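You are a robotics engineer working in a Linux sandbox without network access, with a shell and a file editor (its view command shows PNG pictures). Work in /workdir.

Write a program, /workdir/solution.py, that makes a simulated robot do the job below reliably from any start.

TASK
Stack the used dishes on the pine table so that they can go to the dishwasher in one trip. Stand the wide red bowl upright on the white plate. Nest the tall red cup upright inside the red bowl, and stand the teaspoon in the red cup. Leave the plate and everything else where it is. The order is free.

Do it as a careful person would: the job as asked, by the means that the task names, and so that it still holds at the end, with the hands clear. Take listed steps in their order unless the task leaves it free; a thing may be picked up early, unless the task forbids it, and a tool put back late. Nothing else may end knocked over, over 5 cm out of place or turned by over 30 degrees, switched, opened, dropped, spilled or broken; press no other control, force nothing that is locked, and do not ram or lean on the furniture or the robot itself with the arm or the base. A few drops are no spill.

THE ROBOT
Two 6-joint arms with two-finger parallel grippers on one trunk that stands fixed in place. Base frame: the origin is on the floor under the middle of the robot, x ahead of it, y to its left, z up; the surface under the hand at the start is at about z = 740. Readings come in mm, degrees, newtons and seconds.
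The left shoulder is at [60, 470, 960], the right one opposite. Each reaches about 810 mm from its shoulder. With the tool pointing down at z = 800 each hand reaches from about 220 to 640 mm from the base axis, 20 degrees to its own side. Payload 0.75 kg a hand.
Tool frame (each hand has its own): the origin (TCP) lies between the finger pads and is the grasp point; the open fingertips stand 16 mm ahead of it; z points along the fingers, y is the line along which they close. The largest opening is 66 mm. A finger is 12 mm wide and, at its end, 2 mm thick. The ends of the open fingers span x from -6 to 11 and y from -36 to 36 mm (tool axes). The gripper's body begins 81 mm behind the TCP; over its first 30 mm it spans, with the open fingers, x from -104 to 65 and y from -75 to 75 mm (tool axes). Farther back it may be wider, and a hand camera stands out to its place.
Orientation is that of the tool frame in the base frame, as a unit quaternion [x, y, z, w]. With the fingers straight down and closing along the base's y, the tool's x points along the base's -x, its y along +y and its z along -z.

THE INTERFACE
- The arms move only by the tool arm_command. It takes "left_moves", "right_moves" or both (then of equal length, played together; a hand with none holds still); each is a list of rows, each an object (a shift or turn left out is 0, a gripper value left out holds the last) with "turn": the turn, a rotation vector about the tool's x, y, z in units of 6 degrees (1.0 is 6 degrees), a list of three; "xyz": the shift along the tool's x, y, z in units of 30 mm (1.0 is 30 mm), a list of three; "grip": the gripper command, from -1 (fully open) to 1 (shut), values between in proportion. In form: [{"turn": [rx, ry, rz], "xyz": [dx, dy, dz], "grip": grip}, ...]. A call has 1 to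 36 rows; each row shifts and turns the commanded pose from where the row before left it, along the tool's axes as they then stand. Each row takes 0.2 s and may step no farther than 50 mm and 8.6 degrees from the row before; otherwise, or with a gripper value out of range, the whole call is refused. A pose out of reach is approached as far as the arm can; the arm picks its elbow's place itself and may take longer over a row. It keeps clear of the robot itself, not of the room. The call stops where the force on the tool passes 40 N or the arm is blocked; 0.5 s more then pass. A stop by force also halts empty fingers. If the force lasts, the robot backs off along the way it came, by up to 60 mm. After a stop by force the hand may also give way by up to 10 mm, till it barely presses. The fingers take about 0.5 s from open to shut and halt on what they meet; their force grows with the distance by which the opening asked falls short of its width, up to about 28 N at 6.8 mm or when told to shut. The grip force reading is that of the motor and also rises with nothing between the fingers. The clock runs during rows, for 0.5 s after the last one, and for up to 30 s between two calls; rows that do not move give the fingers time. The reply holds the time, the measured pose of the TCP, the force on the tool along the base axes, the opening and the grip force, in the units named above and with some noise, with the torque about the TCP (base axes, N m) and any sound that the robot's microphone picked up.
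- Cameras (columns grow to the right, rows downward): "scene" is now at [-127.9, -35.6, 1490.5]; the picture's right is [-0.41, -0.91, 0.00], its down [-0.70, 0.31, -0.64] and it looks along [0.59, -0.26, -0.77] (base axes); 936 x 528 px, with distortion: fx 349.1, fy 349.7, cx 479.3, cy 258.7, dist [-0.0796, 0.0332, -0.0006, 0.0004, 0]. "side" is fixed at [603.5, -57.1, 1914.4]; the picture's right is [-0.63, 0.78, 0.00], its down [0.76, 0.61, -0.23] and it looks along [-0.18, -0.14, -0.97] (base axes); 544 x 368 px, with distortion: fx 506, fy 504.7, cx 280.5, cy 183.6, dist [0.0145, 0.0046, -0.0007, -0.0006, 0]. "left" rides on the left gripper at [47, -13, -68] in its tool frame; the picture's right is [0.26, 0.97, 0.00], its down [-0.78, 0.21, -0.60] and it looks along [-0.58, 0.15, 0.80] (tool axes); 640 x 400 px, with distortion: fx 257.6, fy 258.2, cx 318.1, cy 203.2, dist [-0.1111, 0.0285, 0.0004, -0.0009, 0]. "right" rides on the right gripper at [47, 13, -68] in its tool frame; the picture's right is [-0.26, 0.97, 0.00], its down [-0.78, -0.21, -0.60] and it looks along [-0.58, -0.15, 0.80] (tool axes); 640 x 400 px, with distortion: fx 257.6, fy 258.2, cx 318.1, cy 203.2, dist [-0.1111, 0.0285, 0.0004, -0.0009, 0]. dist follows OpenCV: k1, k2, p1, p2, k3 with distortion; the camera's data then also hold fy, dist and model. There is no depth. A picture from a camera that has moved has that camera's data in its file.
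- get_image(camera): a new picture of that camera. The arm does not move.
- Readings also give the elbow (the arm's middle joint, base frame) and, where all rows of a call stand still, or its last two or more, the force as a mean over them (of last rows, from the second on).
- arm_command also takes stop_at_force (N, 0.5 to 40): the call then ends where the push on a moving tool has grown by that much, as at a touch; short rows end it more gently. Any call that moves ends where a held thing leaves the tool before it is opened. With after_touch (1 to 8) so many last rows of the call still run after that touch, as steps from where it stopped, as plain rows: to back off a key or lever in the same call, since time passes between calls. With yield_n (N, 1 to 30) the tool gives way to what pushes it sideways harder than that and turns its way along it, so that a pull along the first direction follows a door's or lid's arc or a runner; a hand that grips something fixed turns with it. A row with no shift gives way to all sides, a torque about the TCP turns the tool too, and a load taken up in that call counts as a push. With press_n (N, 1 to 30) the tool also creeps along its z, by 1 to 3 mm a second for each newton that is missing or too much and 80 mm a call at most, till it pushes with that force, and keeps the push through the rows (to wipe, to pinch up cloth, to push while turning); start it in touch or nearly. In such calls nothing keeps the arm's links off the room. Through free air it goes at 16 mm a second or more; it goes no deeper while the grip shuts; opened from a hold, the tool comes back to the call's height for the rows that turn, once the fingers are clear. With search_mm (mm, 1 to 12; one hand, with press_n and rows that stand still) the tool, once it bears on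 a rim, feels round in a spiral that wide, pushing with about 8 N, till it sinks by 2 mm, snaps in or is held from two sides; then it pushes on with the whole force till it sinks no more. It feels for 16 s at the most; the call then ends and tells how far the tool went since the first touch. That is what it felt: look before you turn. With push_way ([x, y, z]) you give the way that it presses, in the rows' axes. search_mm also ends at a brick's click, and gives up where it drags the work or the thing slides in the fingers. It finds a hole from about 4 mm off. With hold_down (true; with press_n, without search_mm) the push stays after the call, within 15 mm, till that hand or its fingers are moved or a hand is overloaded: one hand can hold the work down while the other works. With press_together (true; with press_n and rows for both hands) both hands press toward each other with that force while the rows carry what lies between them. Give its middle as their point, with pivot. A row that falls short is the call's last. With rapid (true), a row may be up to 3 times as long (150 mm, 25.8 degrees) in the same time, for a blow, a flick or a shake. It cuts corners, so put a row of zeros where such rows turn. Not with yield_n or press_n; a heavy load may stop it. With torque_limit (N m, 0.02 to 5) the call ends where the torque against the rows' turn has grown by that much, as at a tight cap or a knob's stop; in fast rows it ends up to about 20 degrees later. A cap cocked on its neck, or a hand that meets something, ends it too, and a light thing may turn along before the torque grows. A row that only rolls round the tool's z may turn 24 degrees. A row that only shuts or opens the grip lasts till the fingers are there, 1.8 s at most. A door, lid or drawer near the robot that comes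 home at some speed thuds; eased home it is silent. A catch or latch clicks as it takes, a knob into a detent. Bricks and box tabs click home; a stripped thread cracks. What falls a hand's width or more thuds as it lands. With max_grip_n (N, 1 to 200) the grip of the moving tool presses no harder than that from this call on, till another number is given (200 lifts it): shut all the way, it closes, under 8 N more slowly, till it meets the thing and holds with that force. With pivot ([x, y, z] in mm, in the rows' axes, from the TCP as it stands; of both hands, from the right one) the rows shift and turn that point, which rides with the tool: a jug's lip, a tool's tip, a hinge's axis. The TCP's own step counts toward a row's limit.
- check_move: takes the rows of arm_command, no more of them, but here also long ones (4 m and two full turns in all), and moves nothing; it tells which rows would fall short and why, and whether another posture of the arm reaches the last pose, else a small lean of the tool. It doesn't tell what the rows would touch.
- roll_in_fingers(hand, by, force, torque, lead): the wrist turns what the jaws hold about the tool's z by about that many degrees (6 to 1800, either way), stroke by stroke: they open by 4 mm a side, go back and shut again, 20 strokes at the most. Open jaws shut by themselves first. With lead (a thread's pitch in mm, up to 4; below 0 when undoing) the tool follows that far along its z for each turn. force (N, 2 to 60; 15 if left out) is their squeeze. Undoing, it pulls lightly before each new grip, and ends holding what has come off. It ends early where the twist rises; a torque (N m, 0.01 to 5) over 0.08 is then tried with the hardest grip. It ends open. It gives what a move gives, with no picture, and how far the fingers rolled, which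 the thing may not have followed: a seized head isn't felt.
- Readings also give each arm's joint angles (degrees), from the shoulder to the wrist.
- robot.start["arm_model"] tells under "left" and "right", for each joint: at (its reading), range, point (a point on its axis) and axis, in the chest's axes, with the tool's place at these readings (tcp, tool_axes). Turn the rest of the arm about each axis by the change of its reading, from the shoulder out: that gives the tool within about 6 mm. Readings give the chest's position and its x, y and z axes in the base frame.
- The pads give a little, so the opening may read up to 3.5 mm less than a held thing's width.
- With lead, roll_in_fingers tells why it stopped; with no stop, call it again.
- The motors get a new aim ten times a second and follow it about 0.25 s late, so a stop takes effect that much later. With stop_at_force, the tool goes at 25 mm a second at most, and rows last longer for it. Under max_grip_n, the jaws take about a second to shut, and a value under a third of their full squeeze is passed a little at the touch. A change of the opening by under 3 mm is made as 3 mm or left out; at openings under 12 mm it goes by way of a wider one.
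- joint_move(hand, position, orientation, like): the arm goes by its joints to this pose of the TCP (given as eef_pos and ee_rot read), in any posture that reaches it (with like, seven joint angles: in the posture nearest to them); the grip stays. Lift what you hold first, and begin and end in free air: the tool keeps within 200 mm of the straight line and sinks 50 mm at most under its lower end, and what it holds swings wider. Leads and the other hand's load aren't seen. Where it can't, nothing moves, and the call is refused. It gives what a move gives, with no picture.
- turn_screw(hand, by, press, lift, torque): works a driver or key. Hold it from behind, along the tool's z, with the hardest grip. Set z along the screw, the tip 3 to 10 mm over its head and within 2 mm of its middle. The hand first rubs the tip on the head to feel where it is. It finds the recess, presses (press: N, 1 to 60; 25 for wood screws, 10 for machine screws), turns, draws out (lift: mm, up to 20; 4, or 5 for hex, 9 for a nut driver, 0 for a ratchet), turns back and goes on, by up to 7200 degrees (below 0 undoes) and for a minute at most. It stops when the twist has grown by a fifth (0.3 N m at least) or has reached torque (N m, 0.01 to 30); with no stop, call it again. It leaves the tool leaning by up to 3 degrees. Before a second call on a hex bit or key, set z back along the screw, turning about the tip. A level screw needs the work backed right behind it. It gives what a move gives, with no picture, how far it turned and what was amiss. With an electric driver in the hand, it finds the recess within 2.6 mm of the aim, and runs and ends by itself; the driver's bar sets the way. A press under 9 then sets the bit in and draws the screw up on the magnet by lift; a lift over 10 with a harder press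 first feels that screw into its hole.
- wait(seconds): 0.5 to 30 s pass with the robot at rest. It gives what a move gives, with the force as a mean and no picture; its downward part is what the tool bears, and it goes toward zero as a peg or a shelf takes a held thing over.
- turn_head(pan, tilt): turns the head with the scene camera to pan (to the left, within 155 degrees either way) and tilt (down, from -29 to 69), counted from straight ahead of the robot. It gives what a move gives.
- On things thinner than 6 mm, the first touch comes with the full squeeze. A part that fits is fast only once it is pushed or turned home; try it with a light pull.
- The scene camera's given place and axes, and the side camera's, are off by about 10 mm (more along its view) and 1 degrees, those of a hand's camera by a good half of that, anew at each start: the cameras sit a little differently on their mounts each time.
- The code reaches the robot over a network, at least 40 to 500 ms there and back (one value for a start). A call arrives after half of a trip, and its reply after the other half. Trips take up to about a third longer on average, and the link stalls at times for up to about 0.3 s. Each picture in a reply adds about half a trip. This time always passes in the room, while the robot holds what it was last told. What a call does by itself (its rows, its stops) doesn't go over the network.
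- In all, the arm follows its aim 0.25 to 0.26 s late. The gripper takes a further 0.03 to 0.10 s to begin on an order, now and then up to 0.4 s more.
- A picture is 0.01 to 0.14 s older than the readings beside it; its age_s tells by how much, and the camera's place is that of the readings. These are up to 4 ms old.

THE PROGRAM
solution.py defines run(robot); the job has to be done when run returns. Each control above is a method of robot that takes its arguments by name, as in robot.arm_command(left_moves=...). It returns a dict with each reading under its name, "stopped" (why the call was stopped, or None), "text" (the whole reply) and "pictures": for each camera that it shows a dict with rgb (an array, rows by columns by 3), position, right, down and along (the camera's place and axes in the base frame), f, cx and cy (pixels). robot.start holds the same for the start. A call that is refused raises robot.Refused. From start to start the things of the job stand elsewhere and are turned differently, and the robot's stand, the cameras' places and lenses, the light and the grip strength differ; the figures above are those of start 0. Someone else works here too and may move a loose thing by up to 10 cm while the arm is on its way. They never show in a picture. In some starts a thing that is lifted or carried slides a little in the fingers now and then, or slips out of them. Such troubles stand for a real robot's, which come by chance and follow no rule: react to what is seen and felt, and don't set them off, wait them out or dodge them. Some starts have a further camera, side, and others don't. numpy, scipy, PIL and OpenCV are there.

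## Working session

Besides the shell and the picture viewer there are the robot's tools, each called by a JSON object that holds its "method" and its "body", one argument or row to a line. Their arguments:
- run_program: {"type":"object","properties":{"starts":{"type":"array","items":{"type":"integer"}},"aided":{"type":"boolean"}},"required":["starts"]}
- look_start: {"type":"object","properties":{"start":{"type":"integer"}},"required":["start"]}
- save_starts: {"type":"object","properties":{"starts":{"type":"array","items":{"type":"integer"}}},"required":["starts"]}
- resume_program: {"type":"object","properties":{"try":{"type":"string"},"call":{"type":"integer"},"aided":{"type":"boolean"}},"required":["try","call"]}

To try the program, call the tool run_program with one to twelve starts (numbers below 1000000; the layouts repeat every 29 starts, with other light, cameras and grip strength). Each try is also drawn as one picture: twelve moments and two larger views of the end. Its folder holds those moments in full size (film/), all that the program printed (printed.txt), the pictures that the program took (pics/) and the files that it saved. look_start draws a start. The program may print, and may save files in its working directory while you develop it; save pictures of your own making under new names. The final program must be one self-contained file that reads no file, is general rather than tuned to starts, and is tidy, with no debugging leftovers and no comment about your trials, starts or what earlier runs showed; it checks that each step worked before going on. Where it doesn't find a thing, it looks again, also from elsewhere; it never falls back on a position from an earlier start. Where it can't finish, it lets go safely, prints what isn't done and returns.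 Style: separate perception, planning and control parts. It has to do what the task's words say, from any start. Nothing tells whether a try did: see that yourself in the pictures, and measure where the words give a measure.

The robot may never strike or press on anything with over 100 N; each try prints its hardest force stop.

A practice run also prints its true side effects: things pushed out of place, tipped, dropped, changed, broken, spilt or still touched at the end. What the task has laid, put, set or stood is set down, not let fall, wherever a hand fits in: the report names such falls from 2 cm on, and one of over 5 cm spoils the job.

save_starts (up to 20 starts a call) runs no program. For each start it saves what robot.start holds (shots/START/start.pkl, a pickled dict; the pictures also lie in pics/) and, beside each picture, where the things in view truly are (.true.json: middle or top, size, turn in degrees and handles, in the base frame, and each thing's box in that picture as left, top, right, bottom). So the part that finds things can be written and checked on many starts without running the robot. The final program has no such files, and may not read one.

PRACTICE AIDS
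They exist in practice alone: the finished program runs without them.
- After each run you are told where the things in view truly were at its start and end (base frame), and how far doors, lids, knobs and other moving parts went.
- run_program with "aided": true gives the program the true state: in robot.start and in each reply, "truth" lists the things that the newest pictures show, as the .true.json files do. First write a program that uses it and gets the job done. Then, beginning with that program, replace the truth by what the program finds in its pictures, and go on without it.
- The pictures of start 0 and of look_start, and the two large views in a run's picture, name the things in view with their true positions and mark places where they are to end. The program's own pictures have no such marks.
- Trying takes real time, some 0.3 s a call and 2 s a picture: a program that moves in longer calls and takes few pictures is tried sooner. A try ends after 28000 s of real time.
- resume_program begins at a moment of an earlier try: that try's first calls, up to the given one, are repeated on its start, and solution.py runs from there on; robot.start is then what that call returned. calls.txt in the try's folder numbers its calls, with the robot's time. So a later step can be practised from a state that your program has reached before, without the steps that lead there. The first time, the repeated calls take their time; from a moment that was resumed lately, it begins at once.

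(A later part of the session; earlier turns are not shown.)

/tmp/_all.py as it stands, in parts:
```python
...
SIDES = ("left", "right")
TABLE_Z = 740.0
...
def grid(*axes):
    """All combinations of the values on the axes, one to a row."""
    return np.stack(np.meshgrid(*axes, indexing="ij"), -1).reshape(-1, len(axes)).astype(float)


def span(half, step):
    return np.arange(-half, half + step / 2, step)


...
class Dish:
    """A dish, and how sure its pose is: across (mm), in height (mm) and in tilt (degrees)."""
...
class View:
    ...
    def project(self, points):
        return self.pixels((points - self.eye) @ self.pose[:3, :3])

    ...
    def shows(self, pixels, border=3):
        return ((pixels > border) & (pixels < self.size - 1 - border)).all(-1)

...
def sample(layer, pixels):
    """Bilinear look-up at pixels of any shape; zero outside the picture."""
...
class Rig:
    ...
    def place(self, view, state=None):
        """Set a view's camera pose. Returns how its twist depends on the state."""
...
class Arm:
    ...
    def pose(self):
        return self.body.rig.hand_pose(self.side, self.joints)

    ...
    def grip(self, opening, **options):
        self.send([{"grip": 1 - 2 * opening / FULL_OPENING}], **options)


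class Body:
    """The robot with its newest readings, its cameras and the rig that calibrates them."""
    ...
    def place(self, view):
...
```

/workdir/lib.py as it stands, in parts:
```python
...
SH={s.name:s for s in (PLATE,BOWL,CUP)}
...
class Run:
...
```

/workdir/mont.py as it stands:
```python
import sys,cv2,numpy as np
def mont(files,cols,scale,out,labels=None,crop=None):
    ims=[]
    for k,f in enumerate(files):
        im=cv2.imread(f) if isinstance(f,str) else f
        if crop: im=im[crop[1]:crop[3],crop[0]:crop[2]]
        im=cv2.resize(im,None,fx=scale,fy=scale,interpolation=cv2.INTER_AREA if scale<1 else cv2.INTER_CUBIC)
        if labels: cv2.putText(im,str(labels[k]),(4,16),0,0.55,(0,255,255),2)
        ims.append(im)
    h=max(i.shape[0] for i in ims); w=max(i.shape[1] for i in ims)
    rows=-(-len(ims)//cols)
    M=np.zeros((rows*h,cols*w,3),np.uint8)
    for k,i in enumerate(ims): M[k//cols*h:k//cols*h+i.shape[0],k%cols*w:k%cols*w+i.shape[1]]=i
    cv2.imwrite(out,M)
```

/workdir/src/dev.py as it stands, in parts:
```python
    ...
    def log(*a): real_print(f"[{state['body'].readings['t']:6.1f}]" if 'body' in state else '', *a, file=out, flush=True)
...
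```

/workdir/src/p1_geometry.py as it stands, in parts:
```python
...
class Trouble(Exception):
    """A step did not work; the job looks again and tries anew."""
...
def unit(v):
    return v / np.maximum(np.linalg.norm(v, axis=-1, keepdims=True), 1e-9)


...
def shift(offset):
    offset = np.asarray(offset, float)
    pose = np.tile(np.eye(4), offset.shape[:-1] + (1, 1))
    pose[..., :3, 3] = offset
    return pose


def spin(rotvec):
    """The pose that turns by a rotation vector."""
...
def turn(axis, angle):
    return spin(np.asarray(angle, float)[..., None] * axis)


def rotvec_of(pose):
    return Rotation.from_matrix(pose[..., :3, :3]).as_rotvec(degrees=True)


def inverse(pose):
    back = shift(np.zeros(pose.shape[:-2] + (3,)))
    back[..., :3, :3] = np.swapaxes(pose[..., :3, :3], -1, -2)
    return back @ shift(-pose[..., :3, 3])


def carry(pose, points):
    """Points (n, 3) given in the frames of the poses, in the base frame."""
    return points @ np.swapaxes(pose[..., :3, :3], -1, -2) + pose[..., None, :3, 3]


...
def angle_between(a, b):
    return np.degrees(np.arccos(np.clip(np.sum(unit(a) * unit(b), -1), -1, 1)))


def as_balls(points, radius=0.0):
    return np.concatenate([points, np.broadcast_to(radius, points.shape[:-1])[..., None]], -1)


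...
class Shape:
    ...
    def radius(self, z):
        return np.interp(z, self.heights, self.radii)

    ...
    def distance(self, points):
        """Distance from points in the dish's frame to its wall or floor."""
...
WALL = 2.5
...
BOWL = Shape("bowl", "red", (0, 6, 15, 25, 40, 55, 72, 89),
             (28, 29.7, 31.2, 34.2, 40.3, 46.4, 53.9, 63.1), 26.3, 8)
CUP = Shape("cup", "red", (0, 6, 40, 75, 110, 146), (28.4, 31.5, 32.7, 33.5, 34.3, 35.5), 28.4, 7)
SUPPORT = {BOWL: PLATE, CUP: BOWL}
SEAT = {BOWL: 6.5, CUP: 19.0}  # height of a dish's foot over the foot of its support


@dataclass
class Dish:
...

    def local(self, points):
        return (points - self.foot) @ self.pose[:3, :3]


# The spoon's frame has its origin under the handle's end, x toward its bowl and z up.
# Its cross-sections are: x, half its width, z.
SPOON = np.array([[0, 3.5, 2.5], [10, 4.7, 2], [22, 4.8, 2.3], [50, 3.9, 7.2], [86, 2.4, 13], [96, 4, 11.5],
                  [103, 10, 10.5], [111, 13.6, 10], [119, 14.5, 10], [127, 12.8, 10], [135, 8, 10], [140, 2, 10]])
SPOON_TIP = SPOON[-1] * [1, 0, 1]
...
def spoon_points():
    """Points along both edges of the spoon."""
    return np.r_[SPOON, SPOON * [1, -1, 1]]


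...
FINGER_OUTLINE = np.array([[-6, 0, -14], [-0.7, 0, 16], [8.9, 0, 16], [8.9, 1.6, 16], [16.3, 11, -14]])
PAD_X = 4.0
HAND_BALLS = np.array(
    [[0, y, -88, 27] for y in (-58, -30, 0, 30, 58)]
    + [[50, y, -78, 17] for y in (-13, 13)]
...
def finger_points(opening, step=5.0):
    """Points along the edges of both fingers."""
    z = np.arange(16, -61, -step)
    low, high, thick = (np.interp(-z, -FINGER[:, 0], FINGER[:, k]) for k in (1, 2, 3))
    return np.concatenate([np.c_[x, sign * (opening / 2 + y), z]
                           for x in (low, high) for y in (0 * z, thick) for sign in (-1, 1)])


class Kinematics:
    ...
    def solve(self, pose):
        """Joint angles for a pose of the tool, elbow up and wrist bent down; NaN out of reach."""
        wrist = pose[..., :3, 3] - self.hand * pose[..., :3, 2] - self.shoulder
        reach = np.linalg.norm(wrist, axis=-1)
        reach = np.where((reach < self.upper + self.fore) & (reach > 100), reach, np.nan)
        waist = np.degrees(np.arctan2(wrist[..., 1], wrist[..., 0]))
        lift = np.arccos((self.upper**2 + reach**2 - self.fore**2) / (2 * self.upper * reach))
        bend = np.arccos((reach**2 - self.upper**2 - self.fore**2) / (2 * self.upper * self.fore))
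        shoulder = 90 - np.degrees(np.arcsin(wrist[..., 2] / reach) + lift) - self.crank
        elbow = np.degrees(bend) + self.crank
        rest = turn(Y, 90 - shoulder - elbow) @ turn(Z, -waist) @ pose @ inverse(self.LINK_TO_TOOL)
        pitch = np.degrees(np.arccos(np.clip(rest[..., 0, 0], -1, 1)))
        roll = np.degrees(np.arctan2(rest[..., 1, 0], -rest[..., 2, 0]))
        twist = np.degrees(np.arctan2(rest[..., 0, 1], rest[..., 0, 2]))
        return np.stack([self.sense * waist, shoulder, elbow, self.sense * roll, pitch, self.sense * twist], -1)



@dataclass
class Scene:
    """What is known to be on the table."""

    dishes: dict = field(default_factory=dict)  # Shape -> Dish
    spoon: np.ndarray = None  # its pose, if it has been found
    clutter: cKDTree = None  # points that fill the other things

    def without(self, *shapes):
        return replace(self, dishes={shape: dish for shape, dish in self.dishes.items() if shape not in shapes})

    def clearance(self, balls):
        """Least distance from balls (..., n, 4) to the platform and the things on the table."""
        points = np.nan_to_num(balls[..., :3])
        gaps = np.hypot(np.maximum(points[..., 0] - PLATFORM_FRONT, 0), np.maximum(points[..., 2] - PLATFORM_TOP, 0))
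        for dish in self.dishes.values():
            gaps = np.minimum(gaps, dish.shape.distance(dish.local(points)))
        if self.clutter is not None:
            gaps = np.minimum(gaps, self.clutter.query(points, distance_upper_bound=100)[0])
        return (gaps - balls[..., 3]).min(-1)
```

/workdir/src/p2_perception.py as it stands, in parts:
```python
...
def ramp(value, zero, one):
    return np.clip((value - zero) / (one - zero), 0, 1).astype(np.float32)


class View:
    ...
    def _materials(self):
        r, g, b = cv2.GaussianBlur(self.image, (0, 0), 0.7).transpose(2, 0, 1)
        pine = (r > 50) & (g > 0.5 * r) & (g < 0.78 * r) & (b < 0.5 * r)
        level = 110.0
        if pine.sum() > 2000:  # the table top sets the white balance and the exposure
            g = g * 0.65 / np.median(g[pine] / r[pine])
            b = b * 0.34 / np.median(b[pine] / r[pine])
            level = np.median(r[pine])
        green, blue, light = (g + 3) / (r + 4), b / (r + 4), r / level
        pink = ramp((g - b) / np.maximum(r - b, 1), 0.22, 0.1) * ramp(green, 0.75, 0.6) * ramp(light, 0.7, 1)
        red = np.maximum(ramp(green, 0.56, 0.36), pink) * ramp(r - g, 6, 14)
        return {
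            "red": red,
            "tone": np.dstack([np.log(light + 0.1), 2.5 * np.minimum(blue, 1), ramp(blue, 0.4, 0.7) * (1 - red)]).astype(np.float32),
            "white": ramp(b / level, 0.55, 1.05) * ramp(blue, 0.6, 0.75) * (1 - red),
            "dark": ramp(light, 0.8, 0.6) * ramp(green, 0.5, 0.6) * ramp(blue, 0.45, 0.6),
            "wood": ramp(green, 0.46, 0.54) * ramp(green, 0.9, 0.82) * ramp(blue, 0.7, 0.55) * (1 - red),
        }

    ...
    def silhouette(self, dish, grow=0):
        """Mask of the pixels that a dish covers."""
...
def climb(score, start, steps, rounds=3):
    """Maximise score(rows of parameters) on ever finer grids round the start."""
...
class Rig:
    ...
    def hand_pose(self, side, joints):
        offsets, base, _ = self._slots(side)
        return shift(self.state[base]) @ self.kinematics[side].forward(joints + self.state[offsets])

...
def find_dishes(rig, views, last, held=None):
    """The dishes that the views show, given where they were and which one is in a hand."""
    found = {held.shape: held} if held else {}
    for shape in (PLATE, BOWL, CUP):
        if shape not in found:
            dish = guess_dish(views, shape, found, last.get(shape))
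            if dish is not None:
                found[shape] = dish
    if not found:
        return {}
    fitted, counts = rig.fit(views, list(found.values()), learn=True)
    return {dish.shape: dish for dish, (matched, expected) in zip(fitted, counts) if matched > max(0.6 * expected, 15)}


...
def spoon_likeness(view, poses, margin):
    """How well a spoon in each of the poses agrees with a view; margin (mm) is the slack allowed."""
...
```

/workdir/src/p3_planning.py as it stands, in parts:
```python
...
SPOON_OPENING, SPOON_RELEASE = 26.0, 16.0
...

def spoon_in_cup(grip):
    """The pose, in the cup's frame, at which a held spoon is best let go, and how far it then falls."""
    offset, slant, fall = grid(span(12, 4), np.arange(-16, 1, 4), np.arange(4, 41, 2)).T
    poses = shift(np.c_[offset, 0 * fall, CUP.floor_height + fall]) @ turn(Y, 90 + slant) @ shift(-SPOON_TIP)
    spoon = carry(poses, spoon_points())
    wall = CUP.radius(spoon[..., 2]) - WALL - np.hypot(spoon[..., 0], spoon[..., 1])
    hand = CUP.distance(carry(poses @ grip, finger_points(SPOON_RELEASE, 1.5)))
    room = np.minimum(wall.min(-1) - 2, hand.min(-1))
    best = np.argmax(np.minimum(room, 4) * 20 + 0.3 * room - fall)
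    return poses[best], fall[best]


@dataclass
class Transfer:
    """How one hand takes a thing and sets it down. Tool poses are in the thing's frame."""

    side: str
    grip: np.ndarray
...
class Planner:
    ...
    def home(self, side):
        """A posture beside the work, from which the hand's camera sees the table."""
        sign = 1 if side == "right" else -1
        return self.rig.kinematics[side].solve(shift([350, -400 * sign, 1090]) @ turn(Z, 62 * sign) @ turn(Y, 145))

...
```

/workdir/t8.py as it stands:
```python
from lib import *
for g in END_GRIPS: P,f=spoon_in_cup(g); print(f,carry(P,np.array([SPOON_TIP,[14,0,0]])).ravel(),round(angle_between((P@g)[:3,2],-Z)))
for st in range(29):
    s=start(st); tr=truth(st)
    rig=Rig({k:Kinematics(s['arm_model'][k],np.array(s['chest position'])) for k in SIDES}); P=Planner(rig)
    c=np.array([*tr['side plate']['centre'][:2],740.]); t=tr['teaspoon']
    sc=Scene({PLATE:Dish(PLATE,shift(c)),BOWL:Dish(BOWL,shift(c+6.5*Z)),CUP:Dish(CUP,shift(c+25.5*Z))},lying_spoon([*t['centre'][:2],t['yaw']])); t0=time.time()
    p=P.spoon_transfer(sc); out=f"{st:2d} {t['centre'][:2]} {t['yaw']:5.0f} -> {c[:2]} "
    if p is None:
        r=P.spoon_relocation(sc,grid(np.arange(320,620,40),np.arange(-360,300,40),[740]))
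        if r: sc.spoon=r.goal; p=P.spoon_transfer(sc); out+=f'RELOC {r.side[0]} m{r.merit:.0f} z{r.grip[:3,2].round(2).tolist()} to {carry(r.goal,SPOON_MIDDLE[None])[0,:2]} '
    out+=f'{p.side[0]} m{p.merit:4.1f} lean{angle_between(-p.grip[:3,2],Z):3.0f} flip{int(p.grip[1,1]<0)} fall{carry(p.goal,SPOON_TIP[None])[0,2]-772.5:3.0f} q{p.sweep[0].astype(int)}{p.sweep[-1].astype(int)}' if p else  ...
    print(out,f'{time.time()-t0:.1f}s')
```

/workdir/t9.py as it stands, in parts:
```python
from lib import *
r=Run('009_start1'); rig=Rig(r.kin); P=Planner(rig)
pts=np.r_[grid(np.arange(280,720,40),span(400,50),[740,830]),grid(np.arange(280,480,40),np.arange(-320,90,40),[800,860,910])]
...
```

```bash
cd /workdir; sed -i 's/shift(\[350, -400 \* sign, 1090\]) @ turn(Z, 62 \* sign) @ turn(Y, 145)/shift([320, -430 * sign, 1090]) @ turn(Z, 80 * sign) @ turn(Y, 160)/' src/p3_planning.py
cat > t10.py <<'E'
from lib import *
def find_table(views):
    cells = grid(np.arange(170, 1000, 10), span(800, 10), [TABLE_Z]).reshape(83, -1, 3)
    bare = other = 0
    for view in views:
        pixels = view.project(cells)
        wood, cover = sample(view.maps["wood"], pixels), sample(np.maximum(view.maps["robot"], view.maps["red"]), pixels)
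        bare = bare + (wood > 0.5)
        other = other + ((wood < 0.5) & (cover < 0.3) & view.shows(pixels))
    return cells,bare,other
ims=[]
for n in ('009_start0','009_start1','009_start2','012_start13','012_start23','011_start16'):
    try: r=Run(n)
    except Exception as e: print(n,e); continue
    rig=r.rig(10); vs=[r.view(i) for i in range(1,11)]
    for v in vs: rig.place(v)
    vs=[v for k,v in enumerate(vs) if k!=0]
    c,b,o=find_table(vs)
    im=np.dstack([np.clip(o*60,0,255),np.clip(b*40,0,255),((b>=2)&(o==0))*255]).astype(np.uint8)[::-1,::-1]
    ims.append(cv2.resize(im,None,fx=4,fy=4,interpolation=cv2.INTER_NEAREST))
mont(ims,3,1,'v/a.png')
E
python3 t10.py; ls runs
```

```text
003_start0
004_start0
005_start0
005_start20
005_start3
006_start0
006_start3
007_start0
008_start0
009_start0
009_start1
009_start2
010_start5
011_start16
012_start13
012_start23
```

View /workdir/v/a.png

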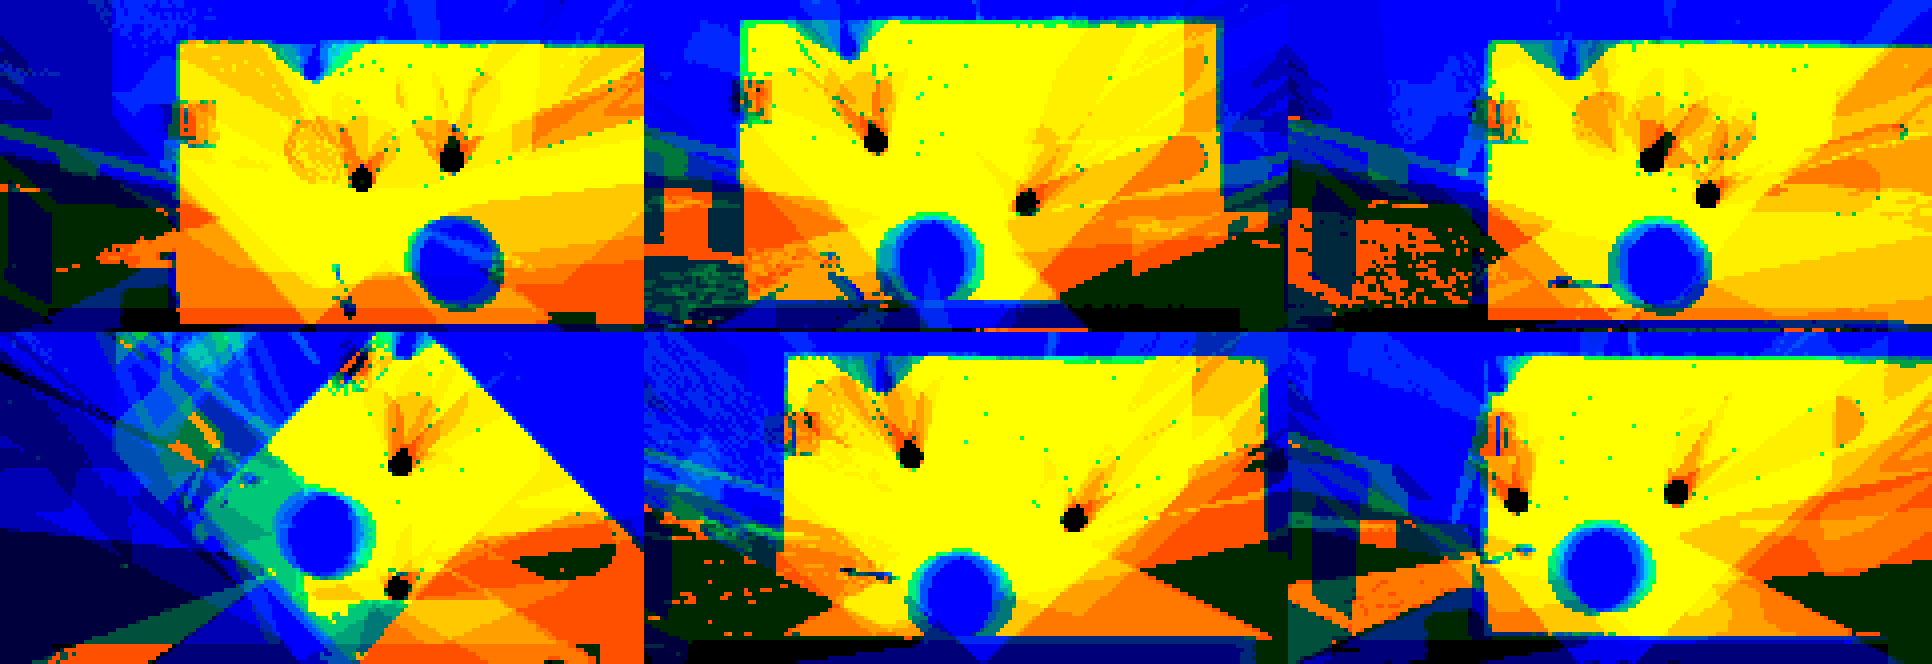

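```bash
cd /workdir; python3 - <<'E'
import re
p='src/p2_perception.py'; s=open(p).read()
s=s.replace('''            "dark": ramp(light, 0.8, 0.6) * ramp(green, 0.5, 0.6) * ramp(blue, 0.45, 0.6),''','''            "dark": ramp(light, 0.8, 0.6) * ramp(green, 0.5, 0.6) * ramp(blue, 0.45, 0.6) * ramp(g - np.maximum(r, b), 16, 8),''')
open(p,'w').write(s)
E
cat > t10.py <<'E'
from lib import *
FLOOR_PLAN = grid(np.arange(170, 1000, 10), span(800, 10), [TABLE_Z]).reshape(83, -1, 3)
def witness(view, points, dishes):
    """Per point: whether the view shows bare wood behind it, and whether it shows something unknown."""
    known = np.max([view.maps["robot"], view.maps["red"]] + [view.silhouette(dish, 8) for dish in dishes], 0)
    pixels = view.project(points)
    wood = sample(view.maps["wood"], pixels) > 0.5
    return wood, ~wood & (sample(known, pixels) < 0.3) & view.shows(pixels)

def find_table(views, dishes):
    """For each cell of the floor plan, how far it lies inside the table's edge."""
    wood, unknown = np.sum([witness(view, FLOOR_PLAN, dishes) for view in views], 0)
    bare = cv2.morphologyEx(((wood >= 3) & (wood > 2 * unknown)).astype(np.uint8), cv2.MORPH_OPEN, np.ones((5, 5)))
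    outlines, _ = cv2.findContours(bare, cv2.RETR_EXTERNAL, cv2.CHAIN_APPROX_SIMPLE)
    table = cv2.fillConvexPoly(0 * bare, cv2.convexHull(max(outlines, key=cv2.contourArea)), 1)
    return 10 * cv2.distanceTransform(np.pad(table, 1), cv2.DIST_L2, 5)[1:-1, 1:-1]

def find_clutter(views, table, dishes):
    """Points that fill the other things on the table: what two views show and none sees through."""
    cells = FLOOR_PLAN + np.arange(20, 121, 10)[:, None, None, None] * Z
    wood, unknown = np.sum([witness(view, cells, dishes) for view in views], 0)
    filled = (wood == 0) & (unknown >= 2) & (table > 0)
    filled = np.array([cv2.morphologyEx(level.astype(np.uint8), cv2.MORPH_OPEN, np.ones((3, 3))) for level in filled]) > 0
    filled &= np.cumprod(filled | (np.arange(len(cells)) < 2)[:, None, None], 0) > 0
    return cells[filled]
ims=[]
for n in ('009_start0','009_start1','009_start2','012_start13','012_start23','011_start16'):
    r=Run(n)
    rig=r.rig(10); vs=[r.view(i) for i in range(1,11)]
    for i,v in zip(range(1,11),vs):
        rig.place(v)
        b=Body.__new__(Body); b.rig=rig
        class A: pass
        b.arms={}
        for s in SIDES: a=A(); a.joints=r.log[i]['q'][s]; a.opening=r.log[i]['w'][s]; a.pose=rig.hand_pose(s,a.joints); b.arms[s]=a
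        b.place(v)
    dishes=[Dish(SH[n],T) for n,T in r.log[7]['dishes']]
    t0=time.time(); tb=find_table(vs[1:],dishes)
    for sub in (vs[1:],vs[-3:]):
        cl=find_clutter(sub,tb,dishes); 
        im=np.dstack([np.clip(tb,0,150),(tb>0)*90,0*tb]).astype(np.uint8)
        for p in cl: im[int(round((p[0]-170)/10)),int(round((p[1]+800)/10))]=(0,int(2*(p[2]-740)),255)
        ims.append(cv2.resize(im[::-1,::-1],None,fx=3,fy=3,interpolation=cv2.INTER_NEAREST))
    print(time.time()-t0)
mont(ims,4,1,'v/a.png')
E
python3 t10.py
```

```text
0.2758939266204834
0.25803565979003906
0.2951946258544922
0.2531106472015381
0.27606773376464844
0.20920157432556152
```

View /workdir/v/a.png

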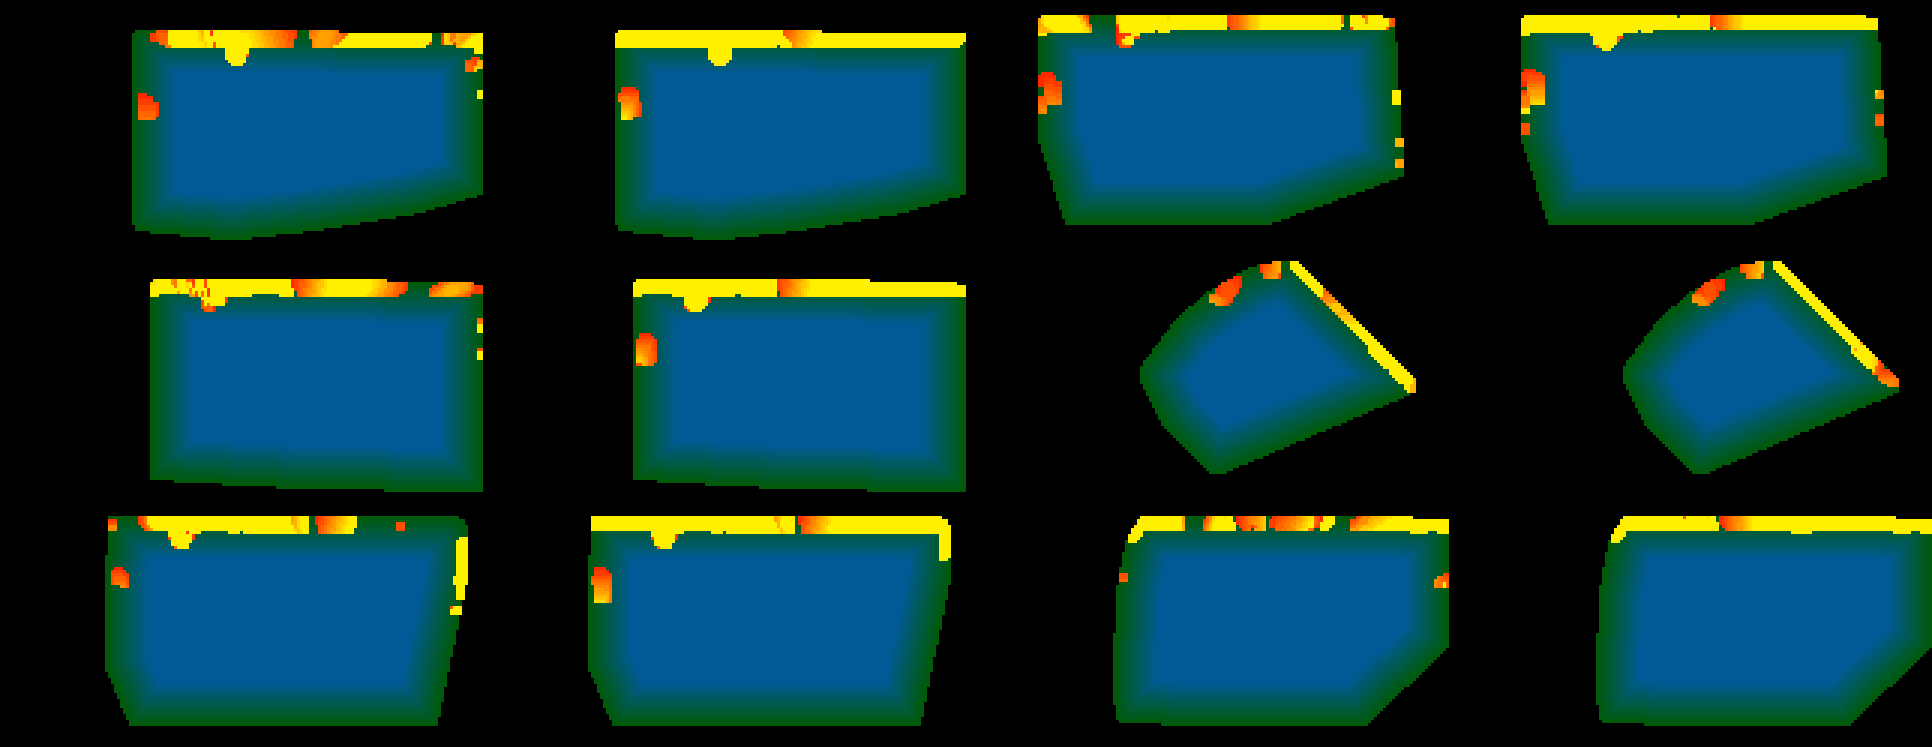

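```bash
cd /workdir; cp -r src src_bak_012; python3 - <<'E'
p='src/p1_geometry.py'; s=open(p).read()
s=s.replace('''def as_balls(points''','''def upright_to(axis):
    """The least turn that takes z to the axis."""
    return spin(unit(np.cross(Z, axis) + 1e-7 * X) * np.asarray(angle_between(axis, Z))[..., None])


def as_balls(points''')
s=s.replace('''    def local(self, points):
        return (points - self.foot) @ self.pose[:3, :3]
''','''    def local(self, points):
        return (points - self.foot) @ self.pose[:3, :3]

    def moved_from(self, pose):
        """How far the foot or the rim lies from where it would in another pose."""
        axis = np.array([0 * Z, self.shape.height * Z])
        return np.linalg.norm(carry(self.pose, axis) - carry(pose, axis), axis=1).max()
''')
s=s.replace('''        return np.stack([self.sense * waist, shoulder, elbow, self.sense * roll, pitch, self.sense * twist], -1)



@dataclass''','''        return np.stack([self.sense * waist, shoulder, elbow, self.sense * roll, pitch, self.sense * twist], -1)


@dataclass''')
s=s.replace('''    clutter: cKDTree = None  # points that fill the other things
''','''    clutter: cKDTree = None  # points that fill the other things
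    spots: np.ndarray = None  # points on the table, well inside its edge

    def seat(self, shape):
        """Where a dish's foot belongs."""
        return self.dishes[SUPPORT[shape]].foot + SEAT[shape] * Z

    def seated(self, shape):
        """Whether a dish stands upright in the middle of its support."""
        if shape not in self.dishes or SUPPORT[shape] not in self.dishes:
            return False
        dish = self.dishes[shape]
        miss = dish.foot - self.seat(shape)
        return np.hypot(*miss[:2]) < PLAY[shape] and abs(miss[2]) < 9 and dish.tilt < 7
''')
s=s.replace('''# height of a dish's foot over the foot of its support
''','''# height of a dish's foot over the foot of its support
PLAY = {BOWL: 20.0, CUP: 10.0}  # how far from the middle of its support a dish may stand
''')
s=s.replace('''PAD_X = 4.0
''','''PAD_X = 4.0
PINCH = np.array([PAD_X, 0, 14])  # where the fingertips hold the spoon
''')
open(p,'w').write(s)

p='src/p2_perception.py'; s=open(p).read()
s=s.replace('''    return {dish.shape: dish for dish, (matched, expected) in zip(fitted, counts) if matched > max(0.6 * expected, 15)}
''','''    return {dish.shape: dish if held and dish.shape is held.shape
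            else replace(dish, pose=shift(dish.foot) @ upright_to(dish.pose[:3, 2]))
            for dish, (matched, expected) in zip(fitted, counts) if matched > max(0.6 * expected, 15)}


# ---- The table and the other things on it --------------------------------------------

FLOOR_PLAN = grid(np.arange(170, 1000, 10), span(800, 10), [TABLE_Z]).reshape(83, -1, 3)


def witnesses(views, points, dishes):
    """For each point: how many views show bare wood behind it, and how many something unknown."""
    votes = np.zeros((2,) + points.shape[:-1])
    for view in views:
        known = np.max([view.maps["robot"], view.maps["red"]] + [view.silhouette(dish, 8) for dish in dishes], 0)
        pixels = view.project(points)
        wood = sample(view.maps["wood"], pixels) > 0.5
        votes += wood, ~wood & (sample(known, pixels) < 0.3) & view.shows(pixels)
    return votes


def find_table(wood, unknown):
    """For each cell of the floor plan, how far it lies inside the table's edge."""
    bare = cv2.morphologyEx(((wood >= 3) & (wood > 2 * unknown)).astype(np.uint8), cv2.MORPH_OPEN, np.ones((5, 5)))
    outlines, _ = cv2.findContours(bare, cv2.RETR_EXTERNAL, cv2.CHAIN_APPROX_SIMPLE)
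    if not outlines:
        raise Trouble("the table is not in view")
    table = cv2.fillConvexPoly(0 * bare, cv2.convexHull(max(outlines, key=cv2.contourArea)), 1)
    return 10 * cv2.distanceTransform(np.pad(table, 1), cv2.DIST_L2, 5)[1:-1, 1:-1]


def find_clutter(views, table, dishes):
    """Points that fill the other things on the table: what two views show and none sees through."""
    cells = FLOOR_PLAN + np.arange(20, 121, 10)[:, None, None, None] * Z
    wood, unknown = witnesses(views, cells, dishes)
    filled = ((wood == 0) & (unknown >= 2) & (table > 0)).astype(np.uint8)
    filled = np.array([cv2.morphologyEx(level, cv2.MORPH_OPEN, np.ones((3, 3))) for level in filled])
    filled[2:] = np.cumprod(filled[2:], 0)  # nothing floats
    return cKDTree(cells[filled > 0]) if filled.any() else None
''')
s=s.rstrip('\n')+'''


def find_held_spoon(views, tool, grip):
    """How the tool holds the spoon, which may have swung, slid and rolled since it had the grip."""
    hold = carry(grip, PINCH[None])[0, 0]
    heading = spin(rotvec_of(inverse(grip)))

    def held(rows, roll):
        swing, yaw, slide, sideways, deeper = rows.T
        return shift(PINCH + np.c_[0 * swing, sideways, -deeper]) @ turn(Y, swing) @ heading @ turn(Z, yaw) \\
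            @ turn(X, roll) @ shift(-np.c_[hold + slide, 0 * slide, np.interp(hold + slide, SPOON[:, 0], SPOON[:, 2])])

    def score(rows, roll, margin):
        return sum(spoon_likeness(view, tool @ held(rows, roll), margin) for view in views) \\
            - 0.002 * np.sum(rows[:, 3:] ** 2, 1)

    best = grip, 0.0
    trials = grid(span(60, 2), span(14, 2), span(15, 5), [0], [0, 4])
    for roll in (0, 90, 180, 270):
        start = trials[np.argmax(score(trials, roll, 4.0))]
        row, value = climb(lambda rows: score(rows, roll, 2.0), start, [1, 1, 2, 1, 1], 2)
        best = max(best, (inverse(held(row[None], roll)[0]), value), key=lambda found: found[1])
    return best


'''
open(p,'w').write(s)

p='src/p3_planning.py'; s=open(p).read()
a=s.index('def spoon_in_cup'); b=s.index('@dataclass\nclass Transfer')
s=s[:a]+'''def spoon_in_cup(grip):
    """The pose, in the cup's frame, at which a held spoon is best let go, and how far it then falls."""
    along = unit(SPOON_TIP - carry(grip, PINCH[None])[0])
    across = unit(np.cross(along, grip[:3, 2] + 0.01 * grip[:3, 0]))
    at_tip = shift(SPOON_TIP)
    at_tip[:3, :3] = np.c_[along, across, np.cross(along, across)]
    offset, slant, fall = grid(span(12, 4), np.arange(-20, 1, 4), np.arange(4, 41, 2)).T
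    poses = shift(np.c_[offset, 0 * fall, CUP.floor_height + fall]) @ turn(Y, 90 + slant) @ inverse(at_tip)
    spoon = carry(poses, spoon_points())
    wall = CUP.radius(spoon[..., 2]) - WALL - np.hypot(spoon[..., 0], spoon[..., 1])
    hand = CUP.distance(carry(poses @ grip, finger_points(SPOON_RELEASE, 1.5)))
    room = np.minimum(wall.min(-1) - 2, hand.min(-1))
    best = np.argmax(np.minimum(room, 4) * 20 + 0.3 * room - fall)
    return poses[best], fall[best]


'''+s[b:]
open(p,'w').write(s)
E
python3 t8.py | head -12
```

```text
18.0 [  4.    0.   25.  -25.8   0.  147.8] 58
12.0 [  4.    0.   19.  -26.3   0.  141.7] 51
6.0 [  4.    0.   13.  -26.7   0.  135.6] 43
4.0 [  8.    0.   11.  -23.    0.  133.5] 35
18.0 [  4.    0.   25.  -25.8  -0.  147.8] 58
12.0 [  4.    0.   19.  -26.3  -0.  141.7] 51
6.0 [  8.    0.   13.  -22.7  -0.  135.6] 43
4.0 [  8.    0.   11.  -23.   -0.  133.5] 35
 0 [269.0, -46.0]  -169 -> [ 333. -312.] r m 2.0 lean 23 flip0 fall 18 q[  53   58   55   14   83 -141][ 57  16 118 -49  84 -39] 0.1s
 1 [297.0, 295.0]    36 -> [328.  75.] RELOC l m57 z[0.0, 0.0, -1.0] to [400. 280.] l m21.2 lean 38 flip0 fall  6 q[ 55  28 130 -75  37 144][ 47  13 114  58  25  99] 1.6s
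 2 [277.0, 72.0]    88 -> [ 320. -115.] RELOC r m45 z[0.26, 0.13, -0.96] to [ 480. -160.] r m20.8 lean 38 flip0 fall  6 q[  18   38  105   66   35 -116][ 65  10 119 -62  33 -85] 1.9s
 3 [319.0, 227.0]   -10 -> [287.   4.] RELOC l m58 z[0.0, 0.0, -1.0] to [400. 280.] l m21.6 lean 38 flip0 fall  6 q[ 55  28 130 -75  37 144][ 56  20 103  52  28 104] 1.6s
```

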